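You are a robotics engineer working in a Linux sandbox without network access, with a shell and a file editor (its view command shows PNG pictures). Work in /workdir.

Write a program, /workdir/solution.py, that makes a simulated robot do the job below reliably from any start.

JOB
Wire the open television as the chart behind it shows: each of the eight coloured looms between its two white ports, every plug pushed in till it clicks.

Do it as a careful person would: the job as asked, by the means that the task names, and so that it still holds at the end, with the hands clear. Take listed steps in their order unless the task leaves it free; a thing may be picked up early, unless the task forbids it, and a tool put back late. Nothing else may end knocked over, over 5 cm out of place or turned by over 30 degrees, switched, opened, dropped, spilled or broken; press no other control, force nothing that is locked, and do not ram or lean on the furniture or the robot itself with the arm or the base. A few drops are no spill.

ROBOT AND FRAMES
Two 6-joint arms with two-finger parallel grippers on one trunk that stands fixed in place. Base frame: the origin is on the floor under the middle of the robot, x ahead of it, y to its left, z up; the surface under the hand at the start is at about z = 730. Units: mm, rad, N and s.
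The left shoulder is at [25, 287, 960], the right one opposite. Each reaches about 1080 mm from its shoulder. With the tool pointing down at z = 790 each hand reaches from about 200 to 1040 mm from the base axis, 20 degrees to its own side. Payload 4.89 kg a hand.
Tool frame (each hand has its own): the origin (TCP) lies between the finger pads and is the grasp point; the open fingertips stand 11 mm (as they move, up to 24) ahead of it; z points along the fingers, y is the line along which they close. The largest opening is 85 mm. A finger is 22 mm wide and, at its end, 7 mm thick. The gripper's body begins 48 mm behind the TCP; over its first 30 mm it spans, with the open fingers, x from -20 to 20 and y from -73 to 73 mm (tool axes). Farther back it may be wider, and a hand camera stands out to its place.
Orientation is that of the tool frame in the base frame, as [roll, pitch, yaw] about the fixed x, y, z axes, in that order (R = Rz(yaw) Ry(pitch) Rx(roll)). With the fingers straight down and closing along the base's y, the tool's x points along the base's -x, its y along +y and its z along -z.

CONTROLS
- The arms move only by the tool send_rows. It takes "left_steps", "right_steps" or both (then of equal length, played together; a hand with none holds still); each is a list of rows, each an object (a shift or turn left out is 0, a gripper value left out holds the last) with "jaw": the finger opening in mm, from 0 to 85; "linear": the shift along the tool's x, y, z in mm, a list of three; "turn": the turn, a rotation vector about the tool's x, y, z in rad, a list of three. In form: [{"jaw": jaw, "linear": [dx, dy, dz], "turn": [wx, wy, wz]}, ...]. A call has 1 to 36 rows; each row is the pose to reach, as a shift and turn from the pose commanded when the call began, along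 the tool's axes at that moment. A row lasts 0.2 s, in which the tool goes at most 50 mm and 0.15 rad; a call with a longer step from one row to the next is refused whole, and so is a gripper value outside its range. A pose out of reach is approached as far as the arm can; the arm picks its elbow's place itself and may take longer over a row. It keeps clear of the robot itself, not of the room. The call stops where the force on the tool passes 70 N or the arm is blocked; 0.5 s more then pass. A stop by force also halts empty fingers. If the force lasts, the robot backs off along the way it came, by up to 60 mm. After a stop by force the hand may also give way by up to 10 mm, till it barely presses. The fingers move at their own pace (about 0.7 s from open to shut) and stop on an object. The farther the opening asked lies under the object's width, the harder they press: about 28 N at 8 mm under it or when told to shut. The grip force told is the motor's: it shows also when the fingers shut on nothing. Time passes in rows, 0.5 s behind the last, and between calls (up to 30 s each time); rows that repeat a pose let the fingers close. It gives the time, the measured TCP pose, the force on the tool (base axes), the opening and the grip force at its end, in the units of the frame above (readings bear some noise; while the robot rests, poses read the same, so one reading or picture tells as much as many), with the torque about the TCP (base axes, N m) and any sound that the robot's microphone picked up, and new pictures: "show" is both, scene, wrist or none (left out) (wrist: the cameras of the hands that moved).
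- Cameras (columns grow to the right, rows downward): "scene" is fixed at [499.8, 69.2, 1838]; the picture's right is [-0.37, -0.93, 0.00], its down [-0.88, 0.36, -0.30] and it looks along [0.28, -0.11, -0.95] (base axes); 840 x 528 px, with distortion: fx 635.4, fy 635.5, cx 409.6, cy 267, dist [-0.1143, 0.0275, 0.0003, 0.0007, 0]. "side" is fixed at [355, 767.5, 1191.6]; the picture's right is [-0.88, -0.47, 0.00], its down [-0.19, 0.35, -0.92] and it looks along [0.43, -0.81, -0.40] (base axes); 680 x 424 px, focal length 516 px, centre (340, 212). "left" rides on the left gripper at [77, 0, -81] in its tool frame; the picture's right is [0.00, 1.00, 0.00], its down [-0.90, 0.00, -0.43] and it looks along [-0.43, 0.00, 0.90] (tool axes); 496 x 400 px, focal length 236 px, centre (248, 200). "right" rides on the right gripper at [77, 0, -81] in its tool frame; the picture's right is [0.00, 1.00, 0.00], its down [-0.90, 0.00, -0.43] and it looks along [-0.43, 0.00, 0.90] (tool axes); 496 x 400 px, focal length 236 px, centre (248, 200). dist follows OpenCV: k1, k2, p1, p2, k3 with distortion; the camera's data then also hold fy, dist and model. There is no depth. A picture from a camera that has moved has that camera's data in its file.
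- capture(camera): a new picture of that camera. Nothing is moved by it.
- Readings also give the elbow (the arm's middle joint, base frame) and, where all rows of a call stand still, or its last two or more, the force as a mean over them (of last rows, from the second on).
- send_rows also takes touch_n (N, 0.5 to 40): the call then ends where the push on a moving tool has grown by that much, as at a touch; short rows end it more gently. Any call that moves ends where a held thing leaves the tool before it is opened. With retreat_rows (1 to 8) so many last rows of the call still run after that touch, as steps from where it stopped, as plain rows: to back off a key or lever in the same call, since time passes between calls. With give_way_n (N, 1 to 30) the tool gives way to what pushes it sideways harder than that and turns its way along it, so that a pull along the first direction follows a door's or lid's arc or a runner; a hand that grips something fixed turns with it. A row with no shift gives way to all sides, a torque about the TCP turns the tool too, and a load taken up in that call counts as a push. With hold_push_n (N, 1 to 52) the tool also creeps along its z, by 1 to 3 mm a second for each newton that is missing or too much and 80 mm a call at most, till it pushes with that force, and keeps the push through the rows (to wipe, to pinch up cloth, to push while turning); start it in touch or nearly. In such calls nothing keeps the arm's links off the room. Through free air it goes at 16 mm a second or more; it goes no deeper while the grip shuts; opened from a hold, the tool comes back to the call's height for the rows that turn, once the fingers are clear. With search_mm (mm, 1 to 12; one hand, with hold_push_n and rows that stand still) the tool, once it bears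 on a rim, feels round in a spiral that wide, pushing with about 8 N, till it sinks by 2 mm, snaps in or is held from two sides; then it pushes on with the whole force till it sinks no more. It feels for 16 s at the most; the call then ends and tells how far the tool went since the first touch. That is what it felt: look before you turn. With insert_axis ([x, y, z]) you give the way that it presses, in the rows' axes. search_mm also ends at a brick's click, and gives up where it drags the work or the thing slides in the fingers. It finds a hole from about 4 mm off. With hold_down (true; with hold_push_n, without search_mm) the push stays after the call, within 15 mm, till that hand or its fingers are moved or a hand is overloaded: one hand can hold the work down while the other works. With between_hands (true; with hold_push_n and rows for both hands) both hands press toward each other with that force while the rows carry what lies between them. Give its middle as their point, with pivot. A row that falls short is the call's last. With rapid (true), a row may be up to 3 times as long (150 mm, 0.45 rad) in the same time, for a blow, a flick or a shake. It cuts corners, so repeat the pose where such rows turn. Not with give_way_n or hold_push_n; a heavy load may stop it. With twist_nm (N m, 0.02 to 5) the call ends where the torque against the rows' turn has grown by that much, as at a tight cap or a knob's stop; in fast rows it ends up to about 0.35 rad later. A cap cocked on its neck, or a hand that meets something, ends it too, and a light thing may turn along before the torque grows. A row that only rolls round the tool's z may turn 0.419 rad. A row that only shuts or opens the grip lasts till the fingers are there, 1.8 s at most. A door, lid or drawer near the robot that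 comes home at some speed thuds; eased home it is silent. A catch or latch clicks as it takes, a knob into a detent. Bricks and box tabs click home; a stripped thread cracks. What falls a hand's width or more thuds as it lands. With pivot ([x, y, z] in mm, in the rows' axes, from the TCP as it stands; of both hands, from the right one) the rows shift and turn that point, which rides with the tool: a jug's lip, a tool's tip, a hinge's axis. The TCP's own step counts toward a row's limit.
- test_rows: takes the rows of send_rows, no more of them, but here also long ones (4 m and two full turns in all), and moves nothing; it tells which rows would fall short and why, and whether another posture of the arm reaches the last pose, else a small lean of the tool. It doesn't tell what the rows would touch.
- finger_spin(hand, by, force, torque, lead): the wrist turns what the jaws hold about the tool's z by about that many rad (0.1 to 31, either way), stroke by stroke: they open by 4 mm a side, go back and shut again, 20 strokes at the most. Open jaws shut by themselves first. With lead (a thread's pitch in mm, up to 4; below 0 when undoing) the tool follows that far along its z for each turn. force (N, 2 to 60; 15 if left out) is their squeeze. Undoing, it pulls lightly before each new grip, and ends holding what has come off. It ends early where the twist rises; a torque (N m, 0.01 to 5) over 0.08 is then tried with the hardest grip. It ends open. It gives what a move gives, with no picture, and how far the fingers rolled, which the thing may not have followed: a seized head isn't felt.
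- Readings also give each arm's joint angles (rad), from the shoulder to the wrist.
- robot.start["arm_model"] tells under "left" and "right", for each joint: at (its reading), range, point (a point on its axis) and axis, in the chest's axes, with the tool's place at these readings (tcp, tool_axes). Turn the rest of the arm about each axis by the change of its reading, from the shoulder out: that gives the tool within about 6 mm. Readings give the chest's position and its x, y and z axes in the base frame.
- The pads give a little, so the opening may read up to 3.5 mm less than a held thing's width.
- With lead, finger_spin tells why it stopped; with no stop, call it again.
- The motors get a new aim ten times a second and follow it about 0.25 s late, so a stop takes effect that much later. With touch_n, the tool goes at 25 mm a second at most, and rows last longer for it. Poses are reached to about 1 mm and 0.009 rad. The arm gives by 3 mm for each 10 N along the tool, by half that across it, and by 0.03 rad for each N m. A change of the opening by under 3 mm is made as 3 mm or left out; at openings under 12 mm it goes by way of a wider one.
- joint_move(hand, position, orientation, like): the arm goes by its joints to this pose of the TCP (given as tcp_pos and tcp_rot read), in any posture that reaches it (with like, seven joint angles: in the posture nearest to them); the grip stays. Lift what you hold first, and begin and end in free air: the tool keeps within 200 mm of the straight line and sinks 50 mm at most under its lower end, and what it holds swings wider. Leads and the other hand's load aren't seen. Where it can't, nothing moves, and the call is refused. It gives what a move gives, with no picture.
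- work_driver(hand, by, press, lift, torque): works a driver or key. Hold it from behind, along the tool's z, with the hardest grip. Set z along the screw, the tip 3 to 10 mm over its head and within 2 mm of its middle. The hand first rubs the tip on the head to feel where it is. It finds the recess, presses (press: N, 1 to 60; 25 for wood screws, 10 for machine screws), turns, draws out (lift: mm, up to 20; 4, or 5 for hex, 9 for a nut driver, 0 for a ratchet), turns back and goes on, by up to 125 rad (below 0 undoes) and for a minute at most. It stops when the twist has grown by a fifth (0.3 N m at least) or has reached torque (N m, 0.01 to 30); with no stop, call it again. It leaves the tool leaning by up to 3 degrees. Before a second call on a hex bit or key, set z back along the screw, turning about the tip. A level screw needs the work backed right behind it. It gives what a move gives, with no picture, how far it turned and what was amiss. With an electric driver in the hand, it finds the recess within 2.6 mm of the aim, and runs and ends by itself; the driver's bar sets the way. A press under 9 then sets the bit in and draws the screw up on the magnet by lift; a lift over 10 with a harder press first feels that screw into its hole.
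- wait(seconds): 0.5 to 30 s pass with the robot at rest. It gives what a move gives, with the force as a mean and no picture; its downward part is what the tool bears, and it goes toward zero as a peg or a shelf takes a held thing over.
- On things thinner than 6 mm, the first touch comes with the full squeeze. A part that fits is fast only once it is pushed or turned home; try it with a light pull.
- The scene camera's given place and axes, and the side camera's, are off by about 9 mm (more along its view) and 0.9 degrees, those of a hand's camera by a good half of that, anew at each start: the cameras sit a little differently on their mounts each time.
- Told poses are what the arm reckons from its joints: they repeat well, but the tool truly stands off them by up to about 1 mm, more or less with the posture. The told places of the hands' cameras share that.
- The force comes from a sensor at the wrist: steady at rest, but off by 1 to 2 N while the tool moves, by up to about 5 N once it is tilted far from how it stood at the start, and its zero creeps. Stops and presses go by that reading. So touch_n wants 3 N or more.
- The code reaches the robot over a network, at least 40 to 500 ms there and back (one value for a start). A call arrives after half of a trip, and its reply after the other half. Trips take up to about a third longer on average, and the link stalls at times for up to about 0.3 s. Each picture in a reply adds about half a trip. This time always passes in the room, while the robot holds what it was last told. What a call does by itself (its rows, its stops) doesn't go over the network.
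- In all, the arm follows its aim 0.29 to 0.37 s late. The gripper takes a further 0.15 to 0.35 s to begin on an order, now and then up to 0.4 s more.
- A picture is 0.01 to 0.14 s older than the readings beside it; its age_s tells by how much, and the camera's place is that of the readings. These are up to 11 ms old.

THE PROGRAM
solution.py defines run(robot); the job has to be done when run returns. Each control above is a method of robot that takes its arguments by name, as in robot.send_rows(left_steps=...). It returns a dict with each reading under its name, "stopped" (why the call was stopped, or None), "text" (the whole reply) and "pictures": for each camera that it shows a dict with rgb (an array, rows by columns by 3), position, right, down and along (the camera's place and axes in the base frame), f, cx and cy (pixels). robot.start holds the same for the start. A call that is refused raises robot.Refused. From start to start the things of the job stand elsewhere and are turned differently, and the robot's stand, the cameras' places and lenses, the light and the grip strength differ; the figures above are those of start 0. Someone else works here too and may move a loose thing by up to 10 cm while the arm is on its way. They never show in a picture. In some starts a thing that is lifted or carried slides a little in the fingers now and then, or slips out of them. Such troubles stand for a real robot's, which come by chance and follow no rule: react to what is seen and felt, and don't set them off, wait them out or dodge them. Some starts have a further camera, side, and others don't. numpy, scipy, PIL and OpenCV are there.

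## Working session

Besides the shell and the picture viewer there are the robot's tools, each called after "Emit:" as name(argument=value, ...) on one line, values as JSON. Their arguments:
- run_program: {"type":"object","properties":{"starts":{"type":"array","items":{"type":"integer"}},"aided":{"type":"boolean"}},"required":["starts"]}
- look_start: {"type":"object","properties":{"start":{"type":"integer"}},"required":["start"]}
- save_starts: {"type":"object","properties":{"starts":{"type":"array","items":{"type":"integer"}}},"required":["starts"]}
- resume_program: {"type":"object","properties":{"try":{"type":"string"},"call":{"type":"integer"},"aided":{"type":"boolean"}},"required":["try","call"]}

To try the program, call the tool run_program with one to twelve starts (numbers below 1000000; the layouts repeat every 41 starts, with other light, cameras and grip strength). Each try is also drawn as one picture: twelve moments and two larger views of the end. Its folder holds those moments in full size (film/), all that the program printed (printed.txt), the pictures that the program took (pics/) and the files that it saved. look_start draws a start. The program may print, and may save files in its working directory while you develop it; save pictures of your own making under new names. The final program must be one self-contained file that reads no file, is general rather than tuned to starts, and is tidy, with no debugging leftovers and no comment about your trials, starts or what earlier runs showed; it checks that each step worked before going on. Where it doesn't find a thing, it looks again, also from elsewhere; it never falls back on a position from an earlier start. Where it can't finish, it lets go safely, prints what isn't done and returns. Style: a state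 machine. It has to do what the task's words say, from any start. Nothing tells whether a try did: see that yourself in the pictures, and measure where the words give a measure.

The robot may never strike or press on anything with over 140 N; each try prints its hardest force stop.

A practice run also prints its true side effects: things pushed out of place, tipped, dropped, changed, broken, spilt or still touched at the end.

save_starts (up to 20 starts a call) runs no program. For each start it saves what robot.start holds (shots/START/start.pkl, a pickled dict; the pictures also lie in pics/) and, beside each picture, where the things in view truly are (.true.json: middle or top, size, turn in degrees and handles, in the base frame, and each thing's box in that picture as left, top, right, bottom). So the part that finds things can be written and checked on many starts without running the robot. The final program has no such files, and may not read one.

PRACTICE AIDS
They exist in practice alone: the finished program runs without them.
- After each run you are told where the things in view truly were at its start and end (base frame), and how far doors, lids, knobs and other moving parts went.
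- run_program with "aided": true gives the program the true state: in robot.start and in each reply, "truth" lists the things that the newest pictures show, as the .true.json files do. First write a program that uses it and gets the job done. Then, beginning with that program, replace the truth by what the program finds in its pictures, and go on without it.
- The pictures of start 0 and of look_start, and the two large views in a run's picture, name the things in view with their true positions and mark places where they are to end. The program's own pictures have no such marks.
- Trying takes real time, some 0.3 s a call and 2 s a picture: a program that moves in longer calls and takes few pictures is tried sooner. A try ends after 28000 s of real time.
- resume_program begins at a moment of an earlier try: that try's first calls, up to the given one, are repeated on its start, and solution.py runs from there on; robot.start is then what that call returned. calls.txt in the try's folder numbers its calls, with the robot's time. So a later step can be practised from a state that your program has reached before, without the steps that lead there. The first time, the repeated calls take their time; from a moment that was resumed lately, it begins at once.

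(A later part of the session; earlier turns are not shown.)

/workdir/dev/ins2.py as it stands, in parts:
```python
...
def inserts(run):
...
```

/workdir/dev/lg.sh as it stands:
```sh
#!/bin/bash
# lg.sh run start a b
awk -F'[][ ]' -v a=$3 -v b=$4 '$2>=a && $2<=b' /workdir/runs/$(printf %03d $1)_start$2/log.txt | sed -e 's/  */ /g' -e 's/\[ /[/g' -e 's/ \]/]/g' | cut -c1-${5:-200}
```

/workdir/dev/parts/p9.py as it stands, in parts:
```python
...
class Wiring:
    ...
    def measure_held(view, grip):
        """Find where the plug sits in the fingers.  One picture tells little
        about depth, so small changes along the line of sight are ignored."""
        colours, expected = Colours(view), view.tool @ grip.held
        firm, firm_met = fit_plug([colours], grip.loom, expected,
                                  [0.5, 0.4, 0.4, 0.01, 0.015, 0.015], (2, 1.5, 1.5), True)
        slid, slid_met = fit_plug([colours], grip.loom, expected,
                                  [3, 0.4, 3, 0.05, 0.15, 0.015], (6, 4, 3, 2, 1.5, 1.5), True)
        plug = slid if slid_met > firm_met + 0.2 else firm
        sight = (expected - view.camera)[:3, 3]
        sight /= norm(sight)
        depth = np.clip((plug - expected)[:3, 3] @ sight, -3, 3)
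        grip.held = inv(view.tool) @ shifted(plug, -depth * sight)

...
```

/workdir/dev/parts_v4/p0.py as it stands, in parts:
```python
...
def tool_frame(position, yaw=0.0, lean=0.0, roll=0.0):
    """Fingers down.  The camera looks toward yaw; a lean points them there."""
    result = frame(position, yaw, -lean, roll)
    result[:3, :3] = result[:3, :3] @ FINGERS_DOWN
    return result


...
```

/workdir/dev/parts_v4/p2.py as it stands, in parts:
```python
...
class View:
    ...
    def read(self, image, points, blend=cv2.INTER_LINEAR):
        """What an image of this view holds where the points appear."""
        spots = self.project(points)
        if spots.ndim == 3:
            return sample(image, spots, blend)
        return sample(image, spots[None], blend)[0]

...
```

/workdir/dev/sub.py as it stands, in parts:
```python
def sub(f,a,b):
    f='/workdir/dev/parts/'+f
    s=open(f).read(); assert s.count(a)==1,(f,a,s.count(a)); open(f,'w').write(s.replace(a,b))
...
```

View /workdir/runs/018_start72/film.png

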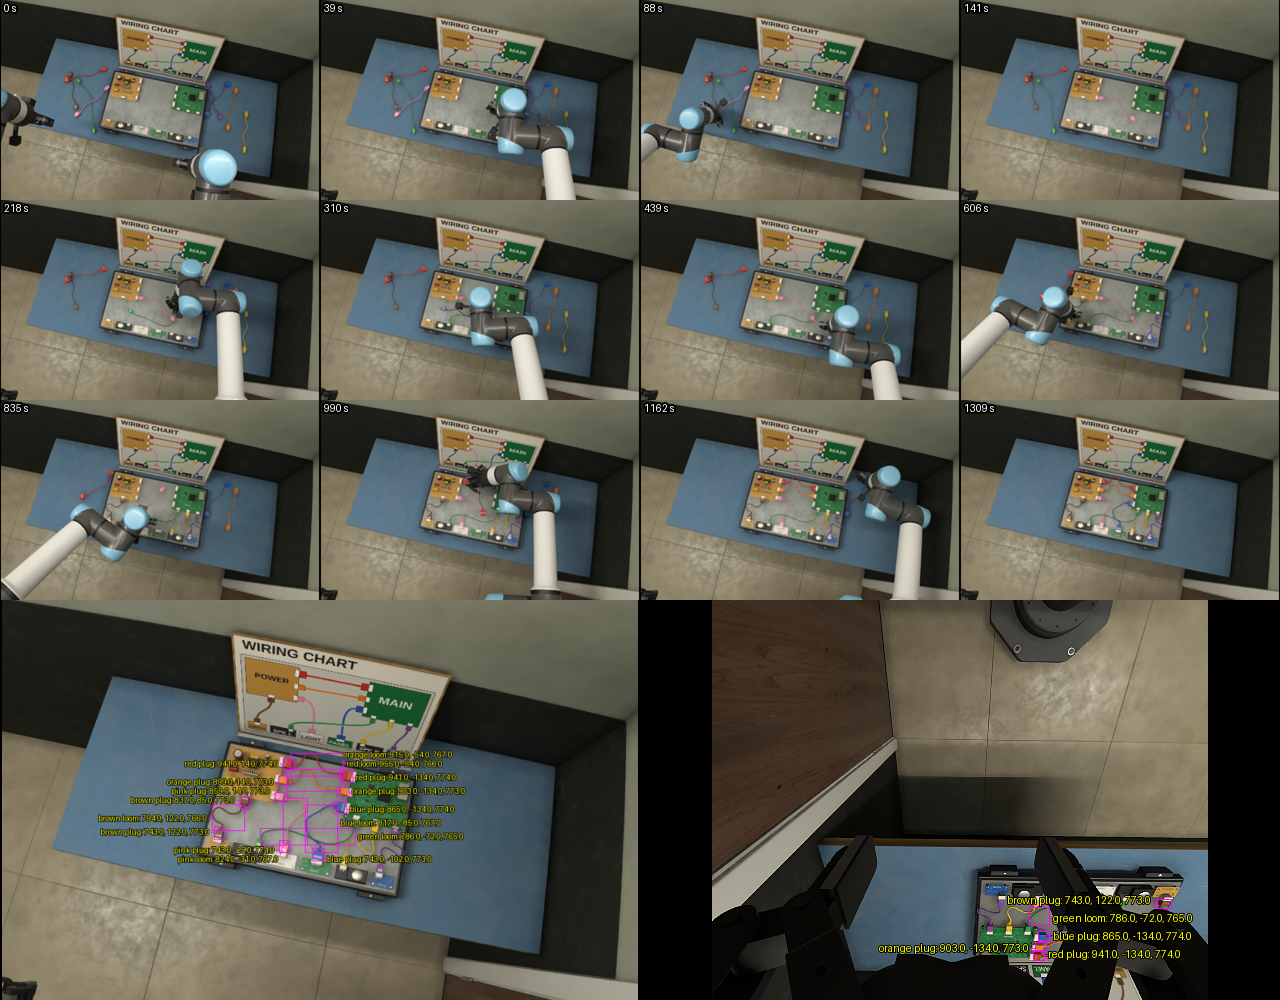

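```bash
cd /workdir/dev; ./lg.sh 18 72 36 64 200; echo ======; ./lg.sh 18 57 258 284 200
```

```text
[37 68s] view 16 l [19. 289. 881.]
[37 68s] plugs yellow[68. -428.]1.7 yellow[-101. -439.]1.6 orange[173. -365.]1.8 orange[-15. -349.]1.8 blue[198. -320.]1.6 purple[25. -307.]1.5 purple[173. -225.]1.1 red[143. 282.]1.7 red[51. 446.]1.7
[37 68s] PLAN 0 
[37 68s] plan pink l plug [-101.5 347.1 735.][143.7 0. 0.] tool[140. -30. -7.] jaw22 b0.32 gc4.3 -> POWER lay62 c4.4
[37 68s] INSPECT 0 
[40 77s] view 17 l [-159. 386. 782.]
[42 79s] view 18 l [-112. 358. 780.]
[42 79s] measured ('[-100.8 348.3 735.2][143.2 1.1 -0.4]', 1.79, 'TRUE d[0.2 0.2 -0.2] yaw143.0 tilt89')
[42 79s] plan pink l plug [-100.8 348.3 735.2][143.2 1.1 0.] tool[141. -11. -12.] jaw30 b0.26 gc3.8 -> POWER lay62 c4.0
[42 79s] GRASP 0 
[43 83s] l 4 [-104.8 334.1 798.8] [141.2 -10.7 -11.4] F [-0.7 0.1 -0.1] jaw 29.9 
[44 85s] l 3 touch6 [-100.5 340.3 768.6] [141.2 -10.6 -12.] F [-0.1 0. 0.1] jaw 29.9 
[45 86s] l 2 touch4 [-99.6 341.6 759.4] [141.2 -10.9 -11.7] F [-0.7 -0.1 -0.2] jaw 29.9 
[46 88s] l 4 [-99.6 341.5 759.5] [141.2 -10.9 -11.7] F [-0.4 0. 0.3] jaw 17.6 
[47 88s] view 19 l [-100. 342. 760.]
[47 88s] held 0.5 [0.22 0.11 0.05 0.4 -0.35 -1.09] 0.52 TRUE d[0.3 0. -0.3] yaw143.0 tilt89
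[47 88s] held 3 [2.54 0.1 -3.51 6.7 -4.42 -0.56] 0.72 TRUE d[1.6 -1.9 3.3] yaw143.0 tilt89
[47 88s] CARRY 0 
[48 92s] l 14 [-6.7 283.2 919.4] [144.4 -10.4 -0.2] F [-0.2 -0.6 -0.5] jaw 17.6 
[49 96s] l 20 [-50.9 -89.3 998.8] [60.9 -10.1 -11.9] F [0.2 -0. -0.8] jaw 17.6 
[50 109s] l 18 touch9 [25.1 62.5 812.2] [90.7 -10.4 -0.3] F [0.1 -0. -0.5] jaw 17.6 
[50 109s] ALIGN 0 
[51 109s] view 20 l [25. 63. 812.]
[51 109s] held 0.5 [0.08 0.04 -0.04 0.35 0.02 -0.01] 0.47 TRUE d[0.5 -0. 0.4] yaw91.0 tilt90
[51 109s] held 3 [2.7 -0.09 -4.22 5.11 -3.05 0.71] 0.75 TRUE d[0.4 -2.6 4.6] yaw91.0 tilt90
[51 109s] register [-0.05 0.49 -0.16 0.11 0.14 -0.02] 136 0.97
[52 111s] l 3 touch6 [22.5 62.7 799.9] [89.6 -12.9 -5.5] F [0.1 -0.4 -0.6] jaw 17.6 
[53 112s] l 2 [23.5 64.9 800.] [89.1 -13.4 -5.7] F [-0.1 -0.2 -0.5] jaw 17.6 
[53 112s] INSERT 0 
[54 118s] l 28 touch22 [22.2 72.4 801.8] [88.6 -14. -5.8] F [-3.4 -2.5 0.7] jaw 17.3 the force on the tool changed by as much as was as
[55 122s] l 3 hold_22 searc2.5 [23.4 75.3 804.] [89. -13.6 -6.2] F [0.3 -0.2 -0.8] jaw 0.0 the held thing left the tool; the commanded pose i touch: [1.1, 3.1, 2.2]
[56 124s] l 6 touch40 [23.3 61.2 800.] [89.1 -13.2 -5.7] F [0.4 -0. -0.9] jaw 0.0 
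[57 125s] l 2 touch20 [23.4 62.1 814.4] [89.1 -13.2 -5.7] F [0.2 -0.3 -1.5] jaw 0.0 
[57 125s] !! 57:INSERT>PUT_DOWN(pink)
[57 125s] PUT_DOWN 0 
[57 125s] RELEASE 0 
[58 127s] l 4 [23.3 62.1 814.5] [89.1 -13.2 -5.7] F [-0. -0.2 -1.1] jaw 11.9 
[59 128s] l 2 [18.9 62.2 859.9] [89.1 -13.2 -5.7] F [0.1 -0.4 -1.1] jaw 11.9 
[59 128s] SURVEY 0 ['pan', 'left']
[62 136s] view 21 r [0. 0. 889.]
======
[260 648s] view 77 r [78. -335. 781.]
[262 650s] view 78 r [140. -299. 786.]
[262 650s] measured ('[161.9 -302.4 735.5][-20.3 1.3 5.4]', 1.42, '')
[262 650s] plan purple r plug [161.9 -302.4 735.5][-20.3 1.3 0.] tool[160. -8. 0.] jaw26 b0.54 gc0.2 -> KEYS lay-104 c1.4
[262 650s] GRASP 10 
[263 656s] r 2 [150.2 -297.7 796.9] [160. -8.5 0.3] F [0.4 -0.4 0.1] jaw 26.0 
[264 658s] r 3 touch6 [150.8 -298.3 766.1] [159.8 -8.3 -0.2] F [0.3 0.2 0.3] jaw 26.0 
[265 660s] r 2 touch4 [151. -298.1 756.6] [159.4 -8.3 -0.2] F [0.9 -0.1 0.4] jaw 26.0 
[266 662s] r 4 [151. -298.2 756.6] [159.4 -8.4 0.1] F [0.7 -0.2 0.5] jaw 13.2 
[267 662s] view 79 r [151. -298. 757.]
[267 662s] held 0.5 [0.42 0.07 0.08 0.07 0.05 -0.31] 0.47 
[267 662s] held 3 [1.41 0.34 1.75 1.85 -2.6 -0.55] 0.5 
[267 662s] CARRY 10 
[268 665s] r 9 [67.3 -266.7 897.5] [159.8 -9.8 0.] F [1. -0.2 0.] jaw 12.9 
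[269 670s] r 21 [-32.8 -31.5 978.3] [76.7 -9.9 0.1] F [0.6 -1. 0.1] jaw 12.9 
[270 684s] r 33 touch9 [-66.5 -175.5 808.8] [0.3 -9.5 0.] F [0.3 0.1 1.1] jaw 12.9 
[270 684s] ALIGN 10 
[271 684s] view 80 r [-67. -175. 809.]
[271 684s] held 0.5 [0.98 0.08 -0.14 -0.03 -0.01 -0.03] 0.46 
[271 684s] held 3 [3.39 0.25 0.72 0.41 -11.16 0.3] 0.61 
[271 684s] register [-0.08 0.07 0.37 0.05 -0.03 0.] 32 0.97
[272 686s] r 2 touch6 [-67.3 -176.2 795.2] [0.3 -10. -0.] F [0.2 0.5 0.5] jaw 12.9 
[273 688s] r 2 [-69.3 -175.7 795.3] [0.3 -10. -0.] F [1.4 0.9 0.7] jaw 12.9 
[273 688s] INSERT 10 
[274 691s] r 27 touch22 [-70.5 -176. 795.9] [0.2 -8.9 0.5] F [2.3 0.4 -0.2] jaw 12.9 the force on the tool changed by as much as was as
[275 694s] r 3 hold_22 searc2.5 [-73.8 -177.1 794.7] [0.4 -9.7 0.3] F [0.6 -0.1 1.] jaw 0.0 the held thing left the tool; the commanded pose i ch: [-3.3, -1.1, -0.5]
[276 695s] r 4 touch40 [-69.5 -177.4 794.9] [0.4 -9.7 0.3] F [0.3 0.2 0.8] jaw 0.0 the held thing left the tool; the commanded pose i
[277 697s] r 3 touch40 [-66.4 -176.6 795.8] [0.4 -9.7 0.3] F [0.1 0.1 0.3] jaw 0.0 
[278 698s] r 2 touch20 [-66. -175.4 808.7] [0.3 -9.7 -0.2] F [0.3 0.3 0.2] jaw 0.0 
[278 698s] !! 278:INSERT>PUT_DOWN(purple)
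[278 698s] PUT_DOWN 10 
[278 698s] RELEASE 10 
[279 700s] r 4 [-66. -175.4 808.7] [0.3 -9.7 -0.2] F [0.7 0.3 -0.2] jaw 12.0 
[280 702s] r 2 [-65.9 -175.3 854.5] [0.4 -9.9 -0.2] F [0.3 0.2 0.5] jaw 12.0 
[280 702s] SURVEY 10 ['pan', 'right']
[282 704s] view 81 r [1. 0. 890.]
[284 708s] view 82 r [20. -401. 881.]
```

```bash
cd /workdir/dev; python - <<'E'
from ins2 import *
for r in inserts(18):
    m=r['moves'][0]; dp=m[1]-r['p0']; ax=np.abs(dp[:2]).argmax()
    if not m[3]:
        s=r['moves'][1][4] if len(r['moves'])>1 else ''
        h=r['held'][0]; h2=r['held'][1]
        print(r['st'],r['call'], r['n'], r['plan'][:44], 'tr',round(abs(dp[ax]),1), r['ok'], s[-18:], '|', h[0][[2,4]], h[1], h2[0][[2,4]], h2[1], h[2], h[3])
E
```

```text
24 76 0 green r [-108. -1. 0.]0.78 MAIN tr 6.2 True : [2.7, -0.2, 0.5] | [ 0.05 -0.5 ] 0.57 [ 0.37 -0.61] 0.57 None None
24 185 0 yellow r [-3. 6. -11.]0.47 SPK R tr 2.6 False : [-2.8, 0.9, 0.1] | [ 0.09 -0.3 ] 0.65 [ 0.8 -2.8] 0.73 None None
24 280 0 red l [-158. -11. 6.]0.54 POWER tr 1.7 True : [0.2, 6.6, -0.5] | [-0.22  0.14] 0.82 [-1.52 -0.73] 0.88 [-0.3  0.3 -0.4] 90
26 52 0 pink l [-0. -4. 0.]0.54 POWER tr 3.2 True h: [0.2, 6.3, 0.1] | [-0.13  0.77] 0.77 [-0.75  1.96] 0.82 [ 0.5  0.3 -0.3] 90
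26 145 0 purple r [1. 6. -0.]0.47 KEYS tr 1.4 True  [-7.5, 0.3, -0.1] | [ 0.18 -0.66] 0.6 [ 1.54 -8.08] 0.76 None None
26 168 0 purple r [88. -3. 0.]0.54 MAIN tr 3.4 True  [6.9, -0.6, -1.2] | [0.04 0.36] 0.28 [2.47 9.41] 0.52 None None
26 370 0 red l [132. -51. -9.]0.49 POWER tr 2.4 True h: [0.5, 6.5, 0.0] | [-0.07 -0.08] 0.64 [-1.79 -2.44] 0.64 [ 0.3 -0.4 -0.8] 89
27 98 0 purple r [-170. 3. 6.]0.62 KEYS tr 2.7 False : [-1.9, 0.1, 0.1] | [ 0.01 -0.83] 0.71 [ 1.18 -3.36] 0.75 None None
27 237 0 pink l [25. 1. -6.]0.54 LIGHT tr 6.8 True  [-3.0, -1.2, 0.4] | [-0.33  1.6 ] 0.73 [-1.3   1.54] 0.72 [0.4 0.3 0.6] 89
30 143 0 brown l [3. -1. 0.]rown POWER tr 6.7 True : [2.6, -0.2, 0.3] | [ 0.15 -2.41] 0.4 [ 0.97 -4.  ] 0.47 [ 0.4  0.  -0.4] 95
30 243 0 pink l [1. 1. -0.]0.70 LIGHT tr 4.8 True : [-4.5, 0.0, 0.5] | [-0.05 -0.47] 0.64 [-0.54 -1.97] 0.68 [ 0.  -0.1 -0.3] 94
32 96 0 purple r [18. 3. 0.]0.70 KEYS tr 5.0 False : [-0.2, 0.2, 0.1] | [ 0.07 -0.52] 0.65 [ 1.38 -3.3 ] 0.74 None None
34 185 0 yellow r [-167. 11. 12.]0.31 SPK R tr 3.0 False [-2.8, -0.5, -0.7] | [-0.11  0.14] 0.55 [-1.04  0.67] 0.66 None None
34 280 0 red l [-16. 11. -0.]0.59 POWER tr 5.9 True h: [0.0, 3.7, 0.0] | [-0.2  -1.21] 0.86 [-0.26 -2.06] 0.85 [-0.   0.3  0.6] 91
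36 133 0 purple r [-88. -3. -6.]0.54 KEYS tr 2.6 True  [-6.1, 0.6, -0.3] | [0.23 0.7 ] 0.62 [1.31 3.92] 0.71 None None
36 201 0 yellow r [-12. 8. -0.]0.64 MAIN tr 0.4 True h: [6.9, 0.2, 2.2] | [-0.04 -0.11] 0.57 [-0.36 -0.35] 0.57 None None
36 225 0 yellow l [-111. 2. 6.]0.31 SPK R tr 2.4 True : [-6.7, 0.4, 0.8] | [0.23 0.21] 0.49 [ 2.76 -2.02] 0.54 None None
36 394 0 blue r [4. 3. 6.]lue MAIN tr 1.6 True : [0.5, -6.7, 0.5] | [-0.3  -1.31] 0.74 [-0.81 -2.93] 0.8 [-0.6 -0.6  0.2] 94
53 77 0 brown l [-91. 1. 6.]rown POWER tr 1.8 False : [3.7, -0.3, 1.1] | [-0.19 -0.45] 0.71 [-1.65 -1.43] 0.73 [ 0.2 -0.3 -0.5] 90
53 199 0 purple r [7. 3. 0.]0.62 KEYS tr 1.2 True  [-7.2, 0.0, -1.4] | [ 0.04 -0.34] 0.76 [-0.16 -1.03] 0.72 None None
53 338 0 red r [163. 14. 0.]0.41 POWER tr 1.6 False  [-7.7, -0.4, 3.6] | [ 0.05 -0.5 ] 0.52 [ 0.72 -0.36] 0.55 [ 0.1  0.8 -0.9] 91
53 346 1 red r [163. 14. 0.]0.41 POWER tr 2.2 True : [-1.1, 6.6, 0.1] | [-0.24  2.47] 0.53 [-0.05  3.12] 0.55 [ 0.4  0.5 -0.6] 86
57 75 0 pink l [-125. 0. 0.]0.62 LIGHT tr 2.9 True  [-6.7, -0.9, 0.0] | [-0.32  1.09] 0.74 [-3.29 -0.49] 0.8 [-0.   0.3  0.8] 89
57 183 0 orange r [-162. 1. 0.]0.70 MAIN tr 5.8 True  [0.4, -2.6, -0.6] | [-0.34 -1.18] 0.59 [-2.97 -8.12] 0.84 [ 0.4 -0.1  0.2] 93
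57 251 0 blue l [-60. 0. 0.]lue PANEL tr 6.3 True  [-2.8, -0.2, 0.4] | [-0.37  0.91] 0.82 [-0.89  1.76] 0.84 [0.  0.8 0.3] 91
57 273 0 purple r [160. -8. 0.]0.54 KEYS tr 1.2 False [-3.3, -1.1, -0.5] | [-0.14 -0.01] 0.46 [  0.72 -11.16] 0.61 None None
63 52 0 red l [-4. 10. 6.]0.31 POWER tr 1.5 True h: [2.3, 6.8, 0.6] | [-0.27 -0.14] 0.8 [-0.61 -0.29] 0.86 [ 0.6  1.1 -0.1] 90
63 141 0 purple r [29. 2. -6.]0.54 KEYS tr 2.3 True  [-6.3, -0.2, 0.3] | [0.35 0.1 ] 0.7 [1.64 2.18] 0.71 None None
63 231 0 yellow r [15. -6. -6.]0.39 MAIN tr 2.7 True : [6.2, 0.1, -0.5] | [-0.01  0.1 ] 0.65 [-1.49  3.19] 0.69 None None
63 298 0 pink r [-25. 2. 0.]0.62 POWER tr 5.0 True : [-0.3, 3.4, 0.0] | [-0.17  1.47] 0.63 [-1.31  1.11] 0.62 [ 0.2 -0.5  1.1] 88
72 53 0 pink l [141. -11. -12.]0.26 POWER tr 7.5 False h: [1.1, 3.1, 2.2] | [-0.04  0.02] 0.47 [-4.22 -3.05] 0.75 [ 0.5 -0.   0.4] 90
72 311 0 yellow r [3. -9. -6.]0.47 SPK R tr 2.4 True : [-6.4, 0.4, 0.1] | [0.08 0.14] 0.84 [0.13 0.31] 0.86 None None
72 418 0 red r [-91. -27. 0.]0.49 POWER tr 1.3 True  [-0.2, 6.3, -0.2] | [-0.35 -0.83] 0.75 [-1.82 -4.64] 0.9 [ 0.1 -0.6  0.1] 90
72 480 0 orange l [134. -19. -6.]0.43 POWER tr 1.9 True : [-0.6, 6.5, 0.1] | [-0.23  0.37] 0.75 [-1.29  0.17] 0.78 [ 0.  -0.4  0.4] 89
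72 502 0 blue r [-30. 10. 6.]lue MAIN tr 2.8 False : [2.7, 0.6, -0.3] | [-0.31 -0.92] 0.82 [-1.83 -1.91] 0.88 [-0.5  0.5  0.6] 90
```

```bash
cd /workdir/dev; cat heldstat.py; python - <<'E'
from ins2 import *
rows=[]
for run in (13,15,16,17,18):
  try:
    for r in inserts(run):
        if r['n']==0 and len(r['held'])==2 and r['held'][0][2] is not None:
            h,h2=r['held']
            if np.linalg.norm(h[2])>1.8 or h2[1]>h[1]+0.2:
                print(run,r['st'],r['call'],r['view'],r['plan'][:30],'| firm',h[0].round(1),h[1],'true',h[2],h[3],'| slid',h2[0].round(1),h2[1],'true',h2[2], r['ok'])
            rows.append(r)
  except Exception as e: print(run,e)
print(len(rows))
E
```

```text
import re,glob,sys,numpy as np
R=[]
for run in sys.argv[1:]:
  for d in sorted(glob.glob(f'/workdir/runs/{int(run):03d}_*')):
    if d.endswith('015_start12'): continue
    st='';prev=None;n=0
    for l in open(d+'/log.txt'):
        m=re.match(r'\[(\d+) (\d+)s\] (.*)',re.sub(r'\s+',' ',l.strip()))
        if not m: continue
        c,t,b=m.groups()
        if re.match(r'[A-Z_]+ \d',b):
            st=b.split()[0]; n=0 if st=='GRASP' else n+(st=='INSERT')
        if b.startswith('held'):
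            x=[np.array(v.split(),float) for v in re.findall(r'\[(.*?)\]',b)]; met=float(b.split(']')[1].split()[0])
            if b.startswith('held 3') and len(x)>1 and len(prev[0])>1:
                R.append((met-prev[1],f"{d[-11:]} {c} {st[0]}{n} {prev[1]:.2f} {met:.2f} firm{np.linalg.norm(prev[0][1]):.1f} slid{np.linalg.norm(x[1]):.1f} dx{x[0][0]:.1f} dz{x[0][2]:.1f} p{x[0][4]:.0f} {b.split()[-1]}"))
            prev=(x,met)
print(len(R))
for r in sorted(R,reverse=True):
    if r[0]>0.095: print('%.2f'%r[0],r[1])
13 13 381 105 red r [81. 3. 0.]0.54 MAIN | firm [-0.2 -0.2 -0.2  0.2 -0.6  0. ] 0.21 true [ 0.5 -3.6  1.5] 80 | slid [  2.2  -0.2  -1.8  -1.  -12.2   0.7] 0.46 true [ 0.4 -1.2  3.1] False
13 14 181 54 green r [-102. -18. 0.]0.54 MA | firm [ 0.  -0.  -0.   0.   0.3 -0. ] 0.58 true [-82.3 201.5 -13.4] 87 | slid [-0.  -0.   0.1  0.4  0.7  0.1] 0.6 true [-82.2 201.4 -13.6] True
13 14 603 160 red r [-31. -33. 0.]0.36 POWER | firm [ 0.1  0.3 -0.2  0.  -0.4 -0.5] 0.81 true [0.7 2.  0.3] 91 | slid [ 0.6  0.3 -2.   1.8 -5.1 -0.2] 0.79 true [0.7 1.4 2.2] False
13 14 637 167 red r [89. 20. -6.]0.47 POWER | firm [-0.1 -0.1  0.1 -0.1  0.  -0.6] 0.5 true [ 0.6  4.1 -1.4] 92 | slid [-2.5  0.   1.5 -0.2  0.6 -0.6] 0.52 true [ 0.9  6.6 -2.8] False
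13 14 659 173 red r [-71. -45. 8.]0.26 POWER | firm [ 0.3  0.2 -0.4  0.   1.3 -0. ] 0.58 true [-0.2  1.7 -0.7] 84 | slid [ 0.8  0.1 -3.7 -3.   3.6 -0.8] 0.72 true [-0.3  1.2  2.6] False
13 29 379 101 pink r [82. -2. -0.]0.70 LIGHT | firm [-0.4 -0.  -0.3 -0.2  0.8  0. ] 0.69 true [ 0.8 -0.5 -1.7] 90 | slid [-1.8  0.  -1.5 -1.3  3.5  0.2] 0.76 true [-0.7 -0.5 -0.5] True
13 7 304 84 pink r [-21. 1. -0.]0.62 POWER | firm [ 0.3 -0.1 -0.2  0.2  1.5 -0. ] 0.6 true [-0.8 -1.5  1.1] 89 | slid [ 1.3 -0.1 -1.4  0.9  1.3  0.2] 0.61 true [-0.7 -2.6  2.2] True
13 7 546 144 blue l [-59. 8. 0.]lue PANEL | firm [ 0.1  0.  -0.1  0.1 -0.1 -0.1] 0.31 true [-1.1  1.  -2.1] 94 | slid [ 1.  -0.  -2.4  0.1  2.4  0.2] 0.78 true [-0.2  1.   0.2] False
15 10 268 80 brown l [14. 1. 0.]rown SWITCH | firm [ 0.4 -0.  -0.9 -0.1  0.6 -0.2] 0.62 true [ 0.8 -1.1 -1.7] 92 | slid [-0.7 -0.1 -2.4  0.   2.2 -0.2] 0.67 true [-0.3 -1.2 -0.2] True
15 11 406 117 blue r [-60. 2. 0.]lue PANEL | firm [ 0.9 -0.2 -0.3  0.1  0.8 -0.4] 0.4 true [-1.4 -0.3 -0.8] 96 | slid [ 1.8 -0.2 -1.2  0.2 -2.4 -0.7] 0.83 true [-0.6 -0.2  0.1] True
15 12 102 37 pink l [15. -0. 0.]0.16 LIGHT | firm [-0.  -0.2 -0.  -0.2  0.1  0.7] 0.88 true [-3.3 -1.8  7.1] 90 | slid [-0.1 -0.3 -0.2 -1.4  0.3  0.9] 0.88 true [-3.4 -1.8  7.3] False
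15 12 375 106 brown r [-70. -9. 0.]rown POWE | firm [-0.3 -0.1 -0.2 -0.   0.6  0.1] 0.5 true [-2.7  1.2  0.6] 87 | slid [-1.5 -0.1  0.8 -0.3  1.8  0. ] 0.6 true [-1.5  1.2 -0.4] False
15 12 441 122 brown l [-181. -4. -11.]rown S | firm [ 0.1 -0.  -0.1 -0.2  0.9  0.4] 0.23 true [-0.9  0.7  8.7] 89 | slid [-0.1 -0.  -0.1 -1.6  2.1  0.1] 0.25 true [-1.1  0.7  8.7] False
15 12 477 129 brown l [-152. -0. 0.]rown SWI | firm [-0.1 -0.   0.   0.1 -0.2 -0.5] 0.14 true [1.  0.7 1.8] 74 | slid [-1.1  0.   1.2  1.2 -0.6 -0.5] 0.18 true [-0.1  0.7  0.6] False
15 12 568 155 brown l [-137. -15. 0.]rown SW | firm [-0.2  0.  -0.1  0.  -0.1 -0.4] 0.1 true [-0.2  0.8 -4.8] 88 | slid [-0.2 -0.   0.1  3.7 -6.5 -0.4] 0.16 true [-0.2  0.8 -5. ] False
15 12 733 200 orange r [136. -16. 0.]0.70 PO | firm [ 0.  -0.  -0.1 -0.3  0.1  0.4] 0.47 true [-1.3  1.4 -1.2] 91 | slid [ 1.2 -0.1 -1.3 -1.5 -0.6  0.3] 0.5 true [-1.4  0.3  0. ] True
15 12 775 212 blue r [-61. 4. 0.]lue PANEL | firm [-0.3 -0.1 -0.3 -0.3  0.1 -0.1] 0.86 true [-1.2  1.6  0.1] 92 | slid [-0.5 -0.1 -0.6 -1.1  0.4  0.1] 0.8 true [-1.4  1.6  0.4] True
15 31 353 98 orange l [142. -30. -6.]0.64 P | firm [-0.1  0.2  0.2 -0.1 -0.7 -0. ] 0.21 true [ 0.4  2.7 -0.4] 90 | slid [ 0.2  0.2 -0.1 -1.2 -0.4  0.1] 0.16 true [ 0.4  2.4 -0.1] True
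15 33 120 39 red r [17. 1. -0.]0.70 MAIN | firm [ 0.3 -0.   0.3 -0.  -0.4  0.7] 0.31 true [ 0.1 -3.2 -1.2] 97 | slid [  1.7   0.    0.   -0.1 -11.3   0.5] 0.33 true [-0.  -1.7 -0.9] False
16 20 100 32 blue r [-13. 0. -0.]lue MAIN | firm [ 0.3 -0.3 -0.4 -0.2 -1.   0.7] 0.82 true [ 1.4 -0.1  1.2] 90 | slid [ 2.2 -0.3 -2.2 -1.  -2.2  0.5] 0.82 true [1.4 1.8 3. ] True
16 20 396 106 orange r [4. 1. 0.]0.62 MAIN | firm [ 0.3 -0.2 -0.3  0.2 -1.7  0.8] 0.86 true [1.8 0.3 0.5] 90 | slid [ 2.7 -0.2 -2.4  0.9 -4.   1. ] 0.86 true [1.8 2.7 2.6] True
16 35 52 20 red l [17. -9. -6.]0.57 POWER | firm [ 0.2  0.3 -0.2  0.4  0.9 -0.6] 0.52 true [ 0.2  1.2 -1.5] 89 | slid [ 1.4  0.4 -2.3  3.3  0.4 -0.1] 0.6 true [ 0.3 -0.1  0.6] True
18 26 392 108 orange r [-23. 1. 0.]0.70 MAIN | firm [ 0.1 -0.2 -0.4  0.1 -2.5  0.4] 0.69 true [ 0.2  0.1 -0.7] 95 | slid [ 2.5 -0.2 -2.6  0.2 -8.4  0.4] 0.92 true [0.1 2.6 1.6] True
18 57 183 56 orange r [-162. 1. 0.]0.70 MAI | firm [ 0.2  0.2 -0.3  0.1 -1.2  0.2] 0.59 true [ 0.4 -0.1  0.2] 93 | slid [ 3.1  0.4 -3.  -0.6 -8.1 -0.7] 0.84 true [0.2 2.8 2.8] True
18 63 387 111 blue l [-61. 0. 0.]lue PANEL | firm [ 0.3 -0.2  0.1  0.  -0.6 -0. ] 0.29 true [-2.  -0.2 -1.6] 95 | slid [ 2.2 -0.1 -1.3  0.4 -3.5 -0.2] 0.82 true [-0.2 -0.1 -0.2] True
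18 72 53 20 pink l [141. -11. -12.]0.26 PO | firm [ 0.1  0.  -0.   0.4  0.  -0. ] 0.47 true [ 0.5 -0.   0.4] 90 | slid [ 2.7 -0.1 -4.2  5.1 -3.   0.7] 0.75 true [ 0.4 -2.6  4.6] False
442
```

```bash
cd /workdir/dev; python - <<'E'
from ins2 import *
from collections import defaultdict
D=defaultdict(list)
for run in (16,17,18):
    for r in inserts(run):
        if r['n']: continue
        w=r['plan'].split(); key=(w[0], re.search(r'(SPK .|[A-Z]{4,})',r['plan']).group(1))
        m=r['moves'][0]; dp=m[1]-r['p0']; ax=np.abs(dp[:2]).argmax() if np.abs(dp[:2]).max()>1.5 else None
        ax = 1 if (key[1]=='POWER' and key[0]!='brown') or (key[1]=='MAIN' and key[0] in ('red','orange','blue')) else 0
        last=[x for x in r['moves'] if x[3]]
        end=(last[0][1]-r['p0']) if last else None
        rim = (not m[3]) and abs(dp[ax])<3.3
        D[key].append((rim, r['ok'], *( (end[1-ax], end[2], abs(end[ax])) if end is not None else (np.nan,)*3), w[1]=='r', run))
for k,v in sorted(D.items()):
    v=np.array(v,float); v18=v[v[:,6]>16]
    print(k,len(v),'rim %d/%d fail %d'%(v18[:,0].sum(),len(v18),(1-v18[:,1]).sum()),'lat %.2f±%.2f dz %.2f±%.2f trav %.2f'%(np.nanmean(v[:,2]),np.nanstd(v[:,2]),np.nanmean(v[:,3]),np.nanstd(v[:,3]),np.nanmean(v[:,4])),'right %.1f'%v[:,5].mean())
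E
```

```text
('blue', 'MAIN') 21 rim 2/13 fail 1 lat -0.34±0.50 dz 0.37±0.50 trav 8.71 right 1.0
('blue', 'PANEL') 21 rim 0/13 fail 0 lat 0.44±0.51 dz 0.23±0.62 trav 8.82 right 0.1
('brown', 'POWER') 23 rim 1/13 fail 1 lat -0.37±0.59 dz 0.29±0.51 trav 8.81 right 0.0
('brown', 'SWITCH') 24 rim 0/13 fail 0 lat 0.08±0.42 dz 0.12±0.47 trav 8.73 right 0.0
('green', 'MAIN') 25 rim 0/13 fail 0 lat 0.23±0.58 dz 0.15±0.40 trav 8.57 right 1.0
('green', 'SPK L') 25 rim 0/13 fail 0 lat 0.30±0.52 dz 0.38±0.46 trav 8.92 right 0.0
('orange', 'MAIN') 21 rim 0/13 fail 0 lat -0.43±0.48 dz 0.25±0.55 trav 8.74 right 1.0
('orange', 'POWER') 21 rim 1/13 fail 0 lat 0.05±0.57 dz 0.36±0.51 trav 8.69 right 0.1
('pink', 'LIGHT') 24 rim 1/13 fail 0 lat -0.13±0.43 dz 0.26±0.47 trav 9.04 right 0.2
('pink', 'POWER') 25 rim 1/14 fail 1 lat 0.13±0.53 dz 0.45±0.44 trav 8.80 right 0.8
('purple', 'KEYS') 25 rim 7/14 fail 3 lat 0.03±0.41 dz -0.18±0.50 trav 8.78 right 1.0
('purple', 'MAIN') 25 rim 0/13 fail 0 lat 0.27±0.42 dz -0.02±0.48 trav 8.72 right 1.0
('red', 'MAIN') 23 rim 0/13 fail 1 lat -0.31±0.43 dz 0.64±0.66 trav 9.10 right 1.0
('red', 'POWER') 22 rim 5/13 fail 1 lat -0.09±0.78 dz 0.34±0.47 trav 8.71 right 0.2
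('yellow', 'MAIN') 24 rim 2/13 fail 0 lat 0.19±0.49 dz 0.32±0.76 trav 8.57 right 1.0
('yellow', 'SPK R') 24 rim 4/13 fail 2 lat 0.18±0.45 dz 0.31±0.57 trav 8.83 right 0.9
```

```bash
cd /workdir/dev; cat lib.py | head -40; python - <<'E'
from ins2 import *
exec(open('parts/p0.py').read())
rows=[]
for run in (13,15,16,17,18):
    for r in inserts(run):
        if r['st']==12 and run==15: continue
        if len(r['held'])==2 and r['held'][0][2] is not None and r['moves']:
            h,h2=r['held']
            if np.linalg.norm(h[2])>20: continue
            a=np.radians(np.array(re.findall(r'\[(.*?)\]',r['moves'][0][4])[1].split(),float))
            T=tool_frame((0,0,0),*a); s=T[:3,:3]@np.array([-0.6,0,0.8])
            ch=h[2]-h2[2]; d=ch@s
            e3=h2[2]+np.clip(d,-3,3)*s; e6=h2[2]+np.clip(d,-7,7)*s
            rows.append((h2[1]-h[1],h[2][2],e3[2],e6[2],np.linalg.norm(h[2]),np.linalg.norm(e3),np.linalg.norm(e6),np.linalg.norm(ch-d*s),abs(float(h[3])-90),abs(h2[0][4]),r['n'],run,r['st'],r['call']))
R=np.array(rows); print(len(R))
np.set_printoptions(suppress=True,precision=2,linewidth=160)
for lo,hi in ((-1,0),(0,.05),(.05,.1),(.1,.15),(.15,.2),(.2,1)):
    k=(R[:,0]>lo)&(R[:,0]<=hi); print(lo,hi,k.sum(),np.sqrt((R[k,1:7]**2).mean(0)))
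print(R[(R[:,0]>0.1)|(R[:,7]>1.5)])
E
```

```text
import glob,sys,time
from u import *
src=''.join(open(f).read() for f in sorted(glob.glob('/workdir/dev/parts/p*.py')))
open('/tmp/_sol.py','w').write(src)
exec(compile(src,'/tmp/_sol.py','exec'))
np.set_printoptions(suppress=True,precision=3,linewidth=170)
class Fake:
    def __init__(s,n): s.start=load(n)
def oldview(hand,run,n):
    c=pk(run,n); r=c['rot']
    return View(hand,np.float32(c['rgb']),(c['f'],c['cx'],c['cy']),frame(c['tcp'],r[2],r[1],r[0]),c['jaw'])
def canvas(view,k=2,gamma=0.8): return np.ascontiguousarray(np.uint8(up(np.float32(np.clip(view.rgb/255,0,1)**gamma*255),k).clip(0,255)))
def line(im,a,b,k,col): cv2.line(im,tuple(np.int32(((np.array(a)+.5)*k-.5)*8)),tuple(np.int32(((np.array(b)+.5)*k-.5)*8)),col,1,cv2.LINE_AA,3)
def wire(im,view,C,k,col=(255,255,0)):
    P=view.project(C)
    if (apply(inv(view.camera),C)[:,2]<10).any(): return
    for i in range(8):
        for b in (1,2,4):
            if not i&b: line(im,P[i],P[i|b],k,col)
def dots(im,P,k,col,r=1):
    for p in P: cv2.circle(im,tuple(np.int32(((p+.5)*k-.5)*8)),r*8,col,-1,cv2.LINE_AA,3)
def outline(im,mask,k,col):
    cs,_=cv2.findContours(up(np.uint8(mask>0),k,cv2.INTER_NEAREST),cv2.RETR_LIST,cv2.CHAIN_APPROX_NONE); cv2.drawContours(im,cs,-1,col,1)
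def session(run,start):
    d=glob.glob(f'/workdir/runs/{run:03d}_start{start}')[0]
    rb=Fake(start%41 if start%41<40 else 0); H={s:Hand(rb,s) for s in ('left','right')}
    b,c=pickle.load(open(d+'/cal.pkl','rb'))
    for h,(m,g) in zip(H.values(),c): h.base_to_tv=b; h.mount=m; h.gain=g; h.robot=rb
    def view(n):
        f=glob.glob(d+'/v%03d*.pkl'%n)[0]; p=pickle.load(open(f,'rb'))
        return View(H[p['side']],np.float32(p['rgb']),p['lens'],p['tool'],p['jaw'])
    if run==9:
        balance_white(H['left'],[view(n) for n in range(2,7)]); balance_white(H['right'],[view(n) for n in range(13,18)])
    return H,view
PAL=np.array([(0,220,0),(150,0,255),(130,70,20),(255,255,0),(255,0,0),(255,140,0),(255,160,220),(0,80,255),(40,40,40)],np.uint8)
LM={l.name:l for l in LOOMS}
def crop(view,loom,plug,size=300,txt='',mm=26,held=False):
    c=view.project(plug[:3,3]); h=int(mm*view.lens[0]/apply(inv(view.camera),plug[:3,3])[2]); k=size/(2*h)
    M=np.c_[np.eye(2)*k,size/2-c*k]; im=cv2.warpAffine(np.uint8((view.rgb/255)**.8*255),M,(size,size),flags=cv2.INTER_CUBIC)
    e,vis=plug_edges(loom,apply(inv(plug),view.camera[:3,3]),True)
528
-1 0 223 [0.53 0.56 0.56 0.97 1.01 1.01]
0 0.05 204 [0.67 0.62 0.61 1.15 1.11 1.1 ]
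0.05 0.1 73 [0.67 0.78 0.73 1.11 1.35 1.22]
0.1 0.15 16 [0.89 1.04 1.06 2.34 2.57 2.58]
0.15 0.2 1 [0.1  0.08 0.08 0.62 1.03 1.03]
0.2 1 11 [1.13 0.84 0.81 2.09 1.57 1.52]
[[  0.25   1.5    0.89   0.89   3.93   2.32   2.32   1.62  10.    12.15   0.    13.    13.   381.  ]
 [  0.13  -2.4   -2.97  -2.97   8.1    9.19   9.19   1.12  22.    13.09   2.    13.    13.   393.  ]
 [  0.63  -0.4   -0.92  -1.39   3.     2.18   2.71   1.5    1.     0.41   1.    13.    13.   565.  ]
 [  0.13   1.2    1.45   1.45   1.85   1.55   1.55   0.93   1.     9.97   2.    13.    14.   615.  ]
 [  0.14  -0.7   -0.39  -0.71   1.85   1.51   1.65   0.35   6.     3.64   0.    13.    14.   659.  ]
 [  0.41  -1.6   -0.75  -1.33   1.93   1.24   1.53   0.6    1.     0.63   1.    13.     5.   379.  ]
 [  0.3    0.7    0.27   0.27   0.73   1.32   1.32   1.17   3.     3.8    2.    13.     6.   582.  ]
 [  0.11   1.5    1.45   1.45   1.97   1.99   1.99   0.12   3.     4.38   2.    13.     7.   338.  ]
 [  0.13   0.    -0.3   -0.3    1.21   1.57   1.57   0.73   3.     7.04   0.    13.     7.   521.  ]
 [  0.47  -2.1   -0.59  -0.59   2.57   1.27   1.27   2.22   4.     2.35   0.    13.     7.   546.  ]
 [  0.14  -1.2   -1.05  -1.68   1.36   1.25   1.75   0.78   2.     2.98   0.    15.    10.   205.  ]
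 [  0.43  -0.8   -0.03  -0.03   1.64   0.53   0.53   1.2    6.     2.39   0.    15.    11.   406.  ]
 [  0.13   0.1    0.18   0.14   0.42   0.68   0.68   0.42   5.     2.32   1.    15.    31.    59.  ]
 [  0.03  -1.5   -0.38  -0.38   3.11   1.31   1.31   1.86   5.    14.74   2.    15.    33.   132.  ]
 [  0.04   3.9    2.55   2.55   4.25   2.67   2.67   2.13   2.    13.21   2.    15.    35.   244.  ]
 [  0.13   0.2    0.04   0.04   0.49   0.47   0.47   0.48   6.     7.38   0.    15.    37.   419.  ]
 [  0.09  -1.3   -2.25  -2.25   1.59   3.15   3.15   1.6    7.    12.95   1.    15.     8.   169.  ]
 [  0.09  -0.6   -1.57  -1.57   1.73   3.3    3.3    1.6    5.    10.67   2.    15.     8.   175.  ]
 [  0.28   0.6    0.8    0.8    1.46   1.32   1.32   0.35  10.     8.34   1.    15.     9.    61.  ]
 [  0.12   0.6    0.61   0.61   1.     1.     1.     0.01   1.     3.61   0.    15.     9.   465.  ]
 [  0.12   0.7    0.81   0.81   1.7    1.61   1.61   0.21   6.     5.28   1.    16.    12.    94.  ]
 [  0.11  -0.1    0.3   -0.3    0.91   1.11   0.84   0.38   0.     1.79   0.    16.    16.   192.  ]
 [  0.14  -0.1   -0.33  -0.33   0.3    0.63   0.63   0.42   1.     2.68   0.    16.    19.   380.  ]
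 [  0.1    0.3    0.27   0.14   0.3    0.4    0.22   0.24   4.     1.19   1.    16.    20.   203.  ]
 [  0.12  -0.1   -0.1   -0.24   0.57   0.95   0.91   0.34   1.     1.08   1.    16.    21.   401.  ]
 [  0.12  -0.5   -0.48  -0.48   0.62   0.55   0.55   0.12   3.     1.37   1.    16.    31.    61.  ]
 [  0.23  -0.7   -1.    -1.21   0.73   1.49   1.56   1.02   5.     8.41   0.    18.    26.   392.  ]
 [  0.11   0.1    1.23  -0.23   1.2    1.29   0.79   0.64   3.     4.31   0.    18.    57.    53.  ]
 [  0.25   0.2    0.18  -0.42   0.46   1.37   1.11   1.27   3.     8.12   0.    18.    57.   183.  ]
 [  0.53  -1.6   -0.14  -0.14   2.57   0.3    0.3    2.28   5.     3.54   0.    18.    63.   387.  ]
 [  0.28   0.4    1.85   0.13   0.64   2.44   1.11   0.83   0.     3.05   0.    18.    72.    53.  ]
 [  0.15   0.1    0.08   0.08   0.62   1.03   1.03   0.47   0.     4.64   0.    18.    72.   418.  ]]
```

```bash
cd /workdir/dev; python - <<'E'
from sub import *
sub('p9.py','''@ sight, -3, 3)''','''@ sight, -6, 6)''')
E
./lg.sh 18 72 176 300 220 | grep -v "^\[[0-9]* [0-9]*s\] [lr] \|held\|regis\|view" ; echo =====; ./lg.sh 18 30 148 170 220 | grep -v "^\[[0-9]* [0-9]*s\] [lr] \|held\|regis"; echo =====;  ./lg.sh 18 53 266 290 220 | grep -v "^\[[0-9]* [0-9]*s\] [lr] \|held\|regis"
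```

```text
[180 431s] CARRY 3 
[181 439s] ALIGN 3 
[184 442s] INSERT 3 
[185 447s] RELEASE 4 
[187 450s] SURVEY 4 ['pan', 'pan']
[189 452s] plugs brown[83. 438.]1.7 brown[-69. 362.]1.6 blue[198. -320.]1.7 orange[173. -364.]1.8 pink[-33. -90.]1.6 pink[30. 76.]1.4 red[50. 445.]1.7 red[143. 298.]0.8
[189 452s] PLAN 4 
[189 452s] plan red l cord [83.7 400. 732.][125.9 0. 0.] tool[126. -0. 0.] jaw13 b0.00 gc0.5 -> [21. 298. 126.] lay126 c6.9
[189 452s] INSPECT 4 
[194 464s] plan red l cord [82. 403. 732.][127.8 0. 0.] tool[128. -0. 0.] jaw13 b0.00 gc0.5 -> [19. 301. 128.] lay128 c6.8
[194 464s] GRASP 4 
[198 473s] CARRY 4 
[199 480s] !! 199:shift(red)
[199 480s] RELEASE 4 
[201 484s] SURVEY 4 ['pan', 'left']
[209 502s] plugs blue[198. -320.]1.7 orange[173. -364.]1.8 pink[-33. -90.]1.6 brown[83. 438.]1.7 brown[-68. 362.]1.5 red[133. 240.]1.6 red[-13. 347.]1.4
[209 502s] PLAN 4 
[209 502s] plan brown l plug [82.8 438.3 735.][26.8 0. 0.] tool[27. -0. 0.] jaw30 b0.70 gc0.0 -> POWER lay100 c0.7
[209 502s] INSPECT 4 
[213 509s] measured ('[83.6 438.2 735.4][26.4 -0.3 0.2]', 1.6, 'TRUE d[0. 0.7 -0.4] yaw26.0 tilt90')
[213 509s] plan brown l plug [83.6 438.2 735.4][26.4 -0.3 0.] tool[26. 0. 0.] jaw30 b0.70 gc0.0 -> POWER lay100 c0.7
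[213 509s] GRASP 4 
[218 518s] CARRY 4 
[222 543s] ALIGN 4 
[225 546s] INSERT 4 
[226 551s] RELEASE 5 
[228 555s] SURVEY 5 ['pan', 'left']
[236 573s] plugs blue[198. -320.]1.7 orange[173. -364.]1.8 pink[-33. -90.]1.7 red[133. 241.]1.6 red[-14. 347.]1.4 brown[-30. 19.]1.2
[236 573s] PLAN 5 
[236 573s] plan brown l plug [-30.4 18.9 765.][-69.7 0. -0.] tool[-70. -0. -0.] jaw30 b0.47 gc0.5 -> SWITCH lay-70 c0.5
[236 573s] INSPECT 5 
[240 580s] measured ('[-31.4 20.5 764.8][-63.3 -0.2 2.5]', 1.65, 'TRUE d[0.7 -0.2 0.2] yaw-63.0 tilt90')
[240 580s] plan brown l plug [-31.4 20.5 764.8][-63.3 -0.2 0.] tool[-63. 0. 0.] jaw30 b0.39 gc0.8 -> SWITCH lay-63 c0.8
[240 580s] GRASP 5 
[245 588s] CARRY 5 
[246 598s] ALIGN 5 
[249 601s] INSERT 5 
[250 606s] RELEASE 6 
[252 609s] SURVEY 6 ['pan', 'pan']
[256 620s] plugs blue[198. -320.]1.7 orange[173. -364.]1.8 red[-14. 347.]1.4 pink[-34. -91.]1.5 pink[30. 76.]1.2
[256 620s] PLAN 6 
[256 620s] !! 256:PLAN>SURVEY(brown)
[256 620s] SURVEY 6 ['pan, closer']
[263 632s] plugs red[-13. 348.]1.7 orange[173. -364.]1.8 orange[-14. -349.]1.7 blue[198. -320.]1.7 blue[28. -242.]0.9 pink[-34. -90.]1.7 pink[26. 76.]1.4
[263 632s] PLAN 6 
[263 632s] !! 263:PLAN>SURVEY(brown)
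[263 632s] SURVEY 6 ['pan', 'left', 'right', 'pan, closer', 'edges']
[296 699s] plugs red[-12. 347.]1.8 red[134. 241.]1.5 pink[33. 76.]1.4 pink[-34. -88.]1.1 yellow[67. -428.]1.8 yellow[-101. -439.]1.7 orange[-15. -350.]1.8 orange[172. -365.]1.7 blue[198. -320.]1.5 blue[27. -242.]1.4
[296 699s] PLAN 6 
[296 699s] plan yellow r plug [-101.1 -438.9 735.][-175.7 0. -0.] tool[3. -10. -6.] jaw26 b0.41 gc0.9 -> SPK R lay-148 c1.2
[296 699s] INSPECT 6 
[300 704s] measured ('[-101.1 -438.9 735.5][-176.1 0.6 0.5]', 1.85, '')
[300 704s] plan yellow r plug [-101.1 -438.9 735.5][-176.1 0.6 0.] tool[3. -9. -6.] jaw26 b0.47 gc1.6 -> SPK R lay-148 c1.9
[300 704s] GRASP 6 
=====
[150 392s] view 45 r [1. -0. 890.]
[153 401s] view 46 l [20. 412. 880.]
[155 403s] view 47 l [20. 289. 881.]
[155 403s] plugs yellow[-4. -450.]1.8 yellow[161. -415.]1.7 orange[171. -353.]1.7 orange[-8. -414.]1.5 blue[160. -313.]1.6 red[116. 249.]1.7 red[-72. 258.]1.7 pink[22. 304.]1.7 pink[-166. 300.]1.5
[155 403s] PLAN 5 
[155 403s] !! 155:PLAN>SURVEY(brown)
[155 403s] SURVEY 5 ['pan, closer']
[157 408s] view 48 l [-10. 131. 869.]
[160 416s] view 49 r [-10. -130. 871.]
[163 424s] view 50 r [-30. 0. 870.]
[163 424s] plugs yellow[-4. -450.]1.8 yellow[161. -415.]1.7 orange[171. -353.]1.7 orange[-8. -414.]1.5 pink[23. 305.]1.7 pink[-166. 300.]1.5 red[116. 249.]1.7 red[-72. 259.]1.7 blue[-24. -271.]1.7 blue[160. -313.]1.6 bro
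[163 424s] PLAN 5 
[163 424s] plan brown l plug [-29.6 17. 765.][-65.7 0. 0.] tool[-66. -0. 0.] jaw30 b0.47 gc0.5 -> SWITCH lay-66 c0.5
[163 424s] INSPECT 5 
[167 436s] view 51 l [-32. 27. 849.]
[169 438s] view 52 l [-37. 38. 813.]
[169 438s] measured ('[-29.6 17.3 766.1][-67.7 5. 0.9]', 1.81, 'TRUE d[0.5 -0.6 -0.1] yaw-68.0 tilt84')
[169 438s] plan brown l plug [-29.6 17.3 766.1][-67.7 5. 0.] tool[-68. -5. 0.] jaw30 b0.54 gc0.4 -> SWITCH lay-68 c0.4
[169 438s] GRASP 5 
=====
[267 635s] SURVEY 10 ['pan', 'pan']
[269 637s] view 77 r [-0. -0. 890.]
[269 637s] plugs orange[-93. -391.]1.8 orange[93. -421.]1.6 blue[144. -308.]1.7 blue[-39. -265.]1.2 red[167. 317.]1.6
[269 637s] PLAN 10 
[269 637s] plan red l cord [-5.5 261.8 732.][-170.5 0. 0.] tool[-170. -0. 0.] jaw13 b0.00 gc0.3 -> [-23. 292. -170.] lay-170 c5.5
[269 637s] INSPECT 10 
[273 648s] view 78 l [-73. 308. 785.]
[275 650s] view 79 l [-55. 197. 785.]
[275 650s] !! 275:INSPECT>SURVEY(red)
[275 650s] SURVEY 10 ['left']
[277 655s] view 80 l [21. 410. 881.]
[279 657s] view 81 l [20. 289. 879.]
[279 657s] plugs orange[-93. -391.]1.8 orange[93. -421.]1.6 blue[144. -308.]1.7 blue[-39. -265.]1.2 red[167. 316.]1.8 red[-9. 251.]1.7
[279 657s] PLAN 10 
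[279 657s] plan red l cord [24.5 265.3 732.][-141.1 0. 0.] tool[-141. -0. 0.] jaw13 b0.00 gc0.3 -> [-5. 283. -141.] lay-141 c5.5
[279 657s] INSPECT 10 
[281 661s] view 82 l [-32. 220. 798.]
[283 664s] view 83 l [41. 279. 786.]
[283 664s] plan red l cord [24.5 265.6 732.][-141.2 0. 0.] tool[-141. -0. 0.] jaw13 b0.00 gc0.3 -> [-5. 284. -141.] lay-141 c5.5
[283 664s] GRASP 10 
[287 672s] CARRY 10 
[288 676s] !! 288:shift(red)
[288 676s] RELEASE 10 
[290 680s] SURVEY 10 ['pan', 'left']
```

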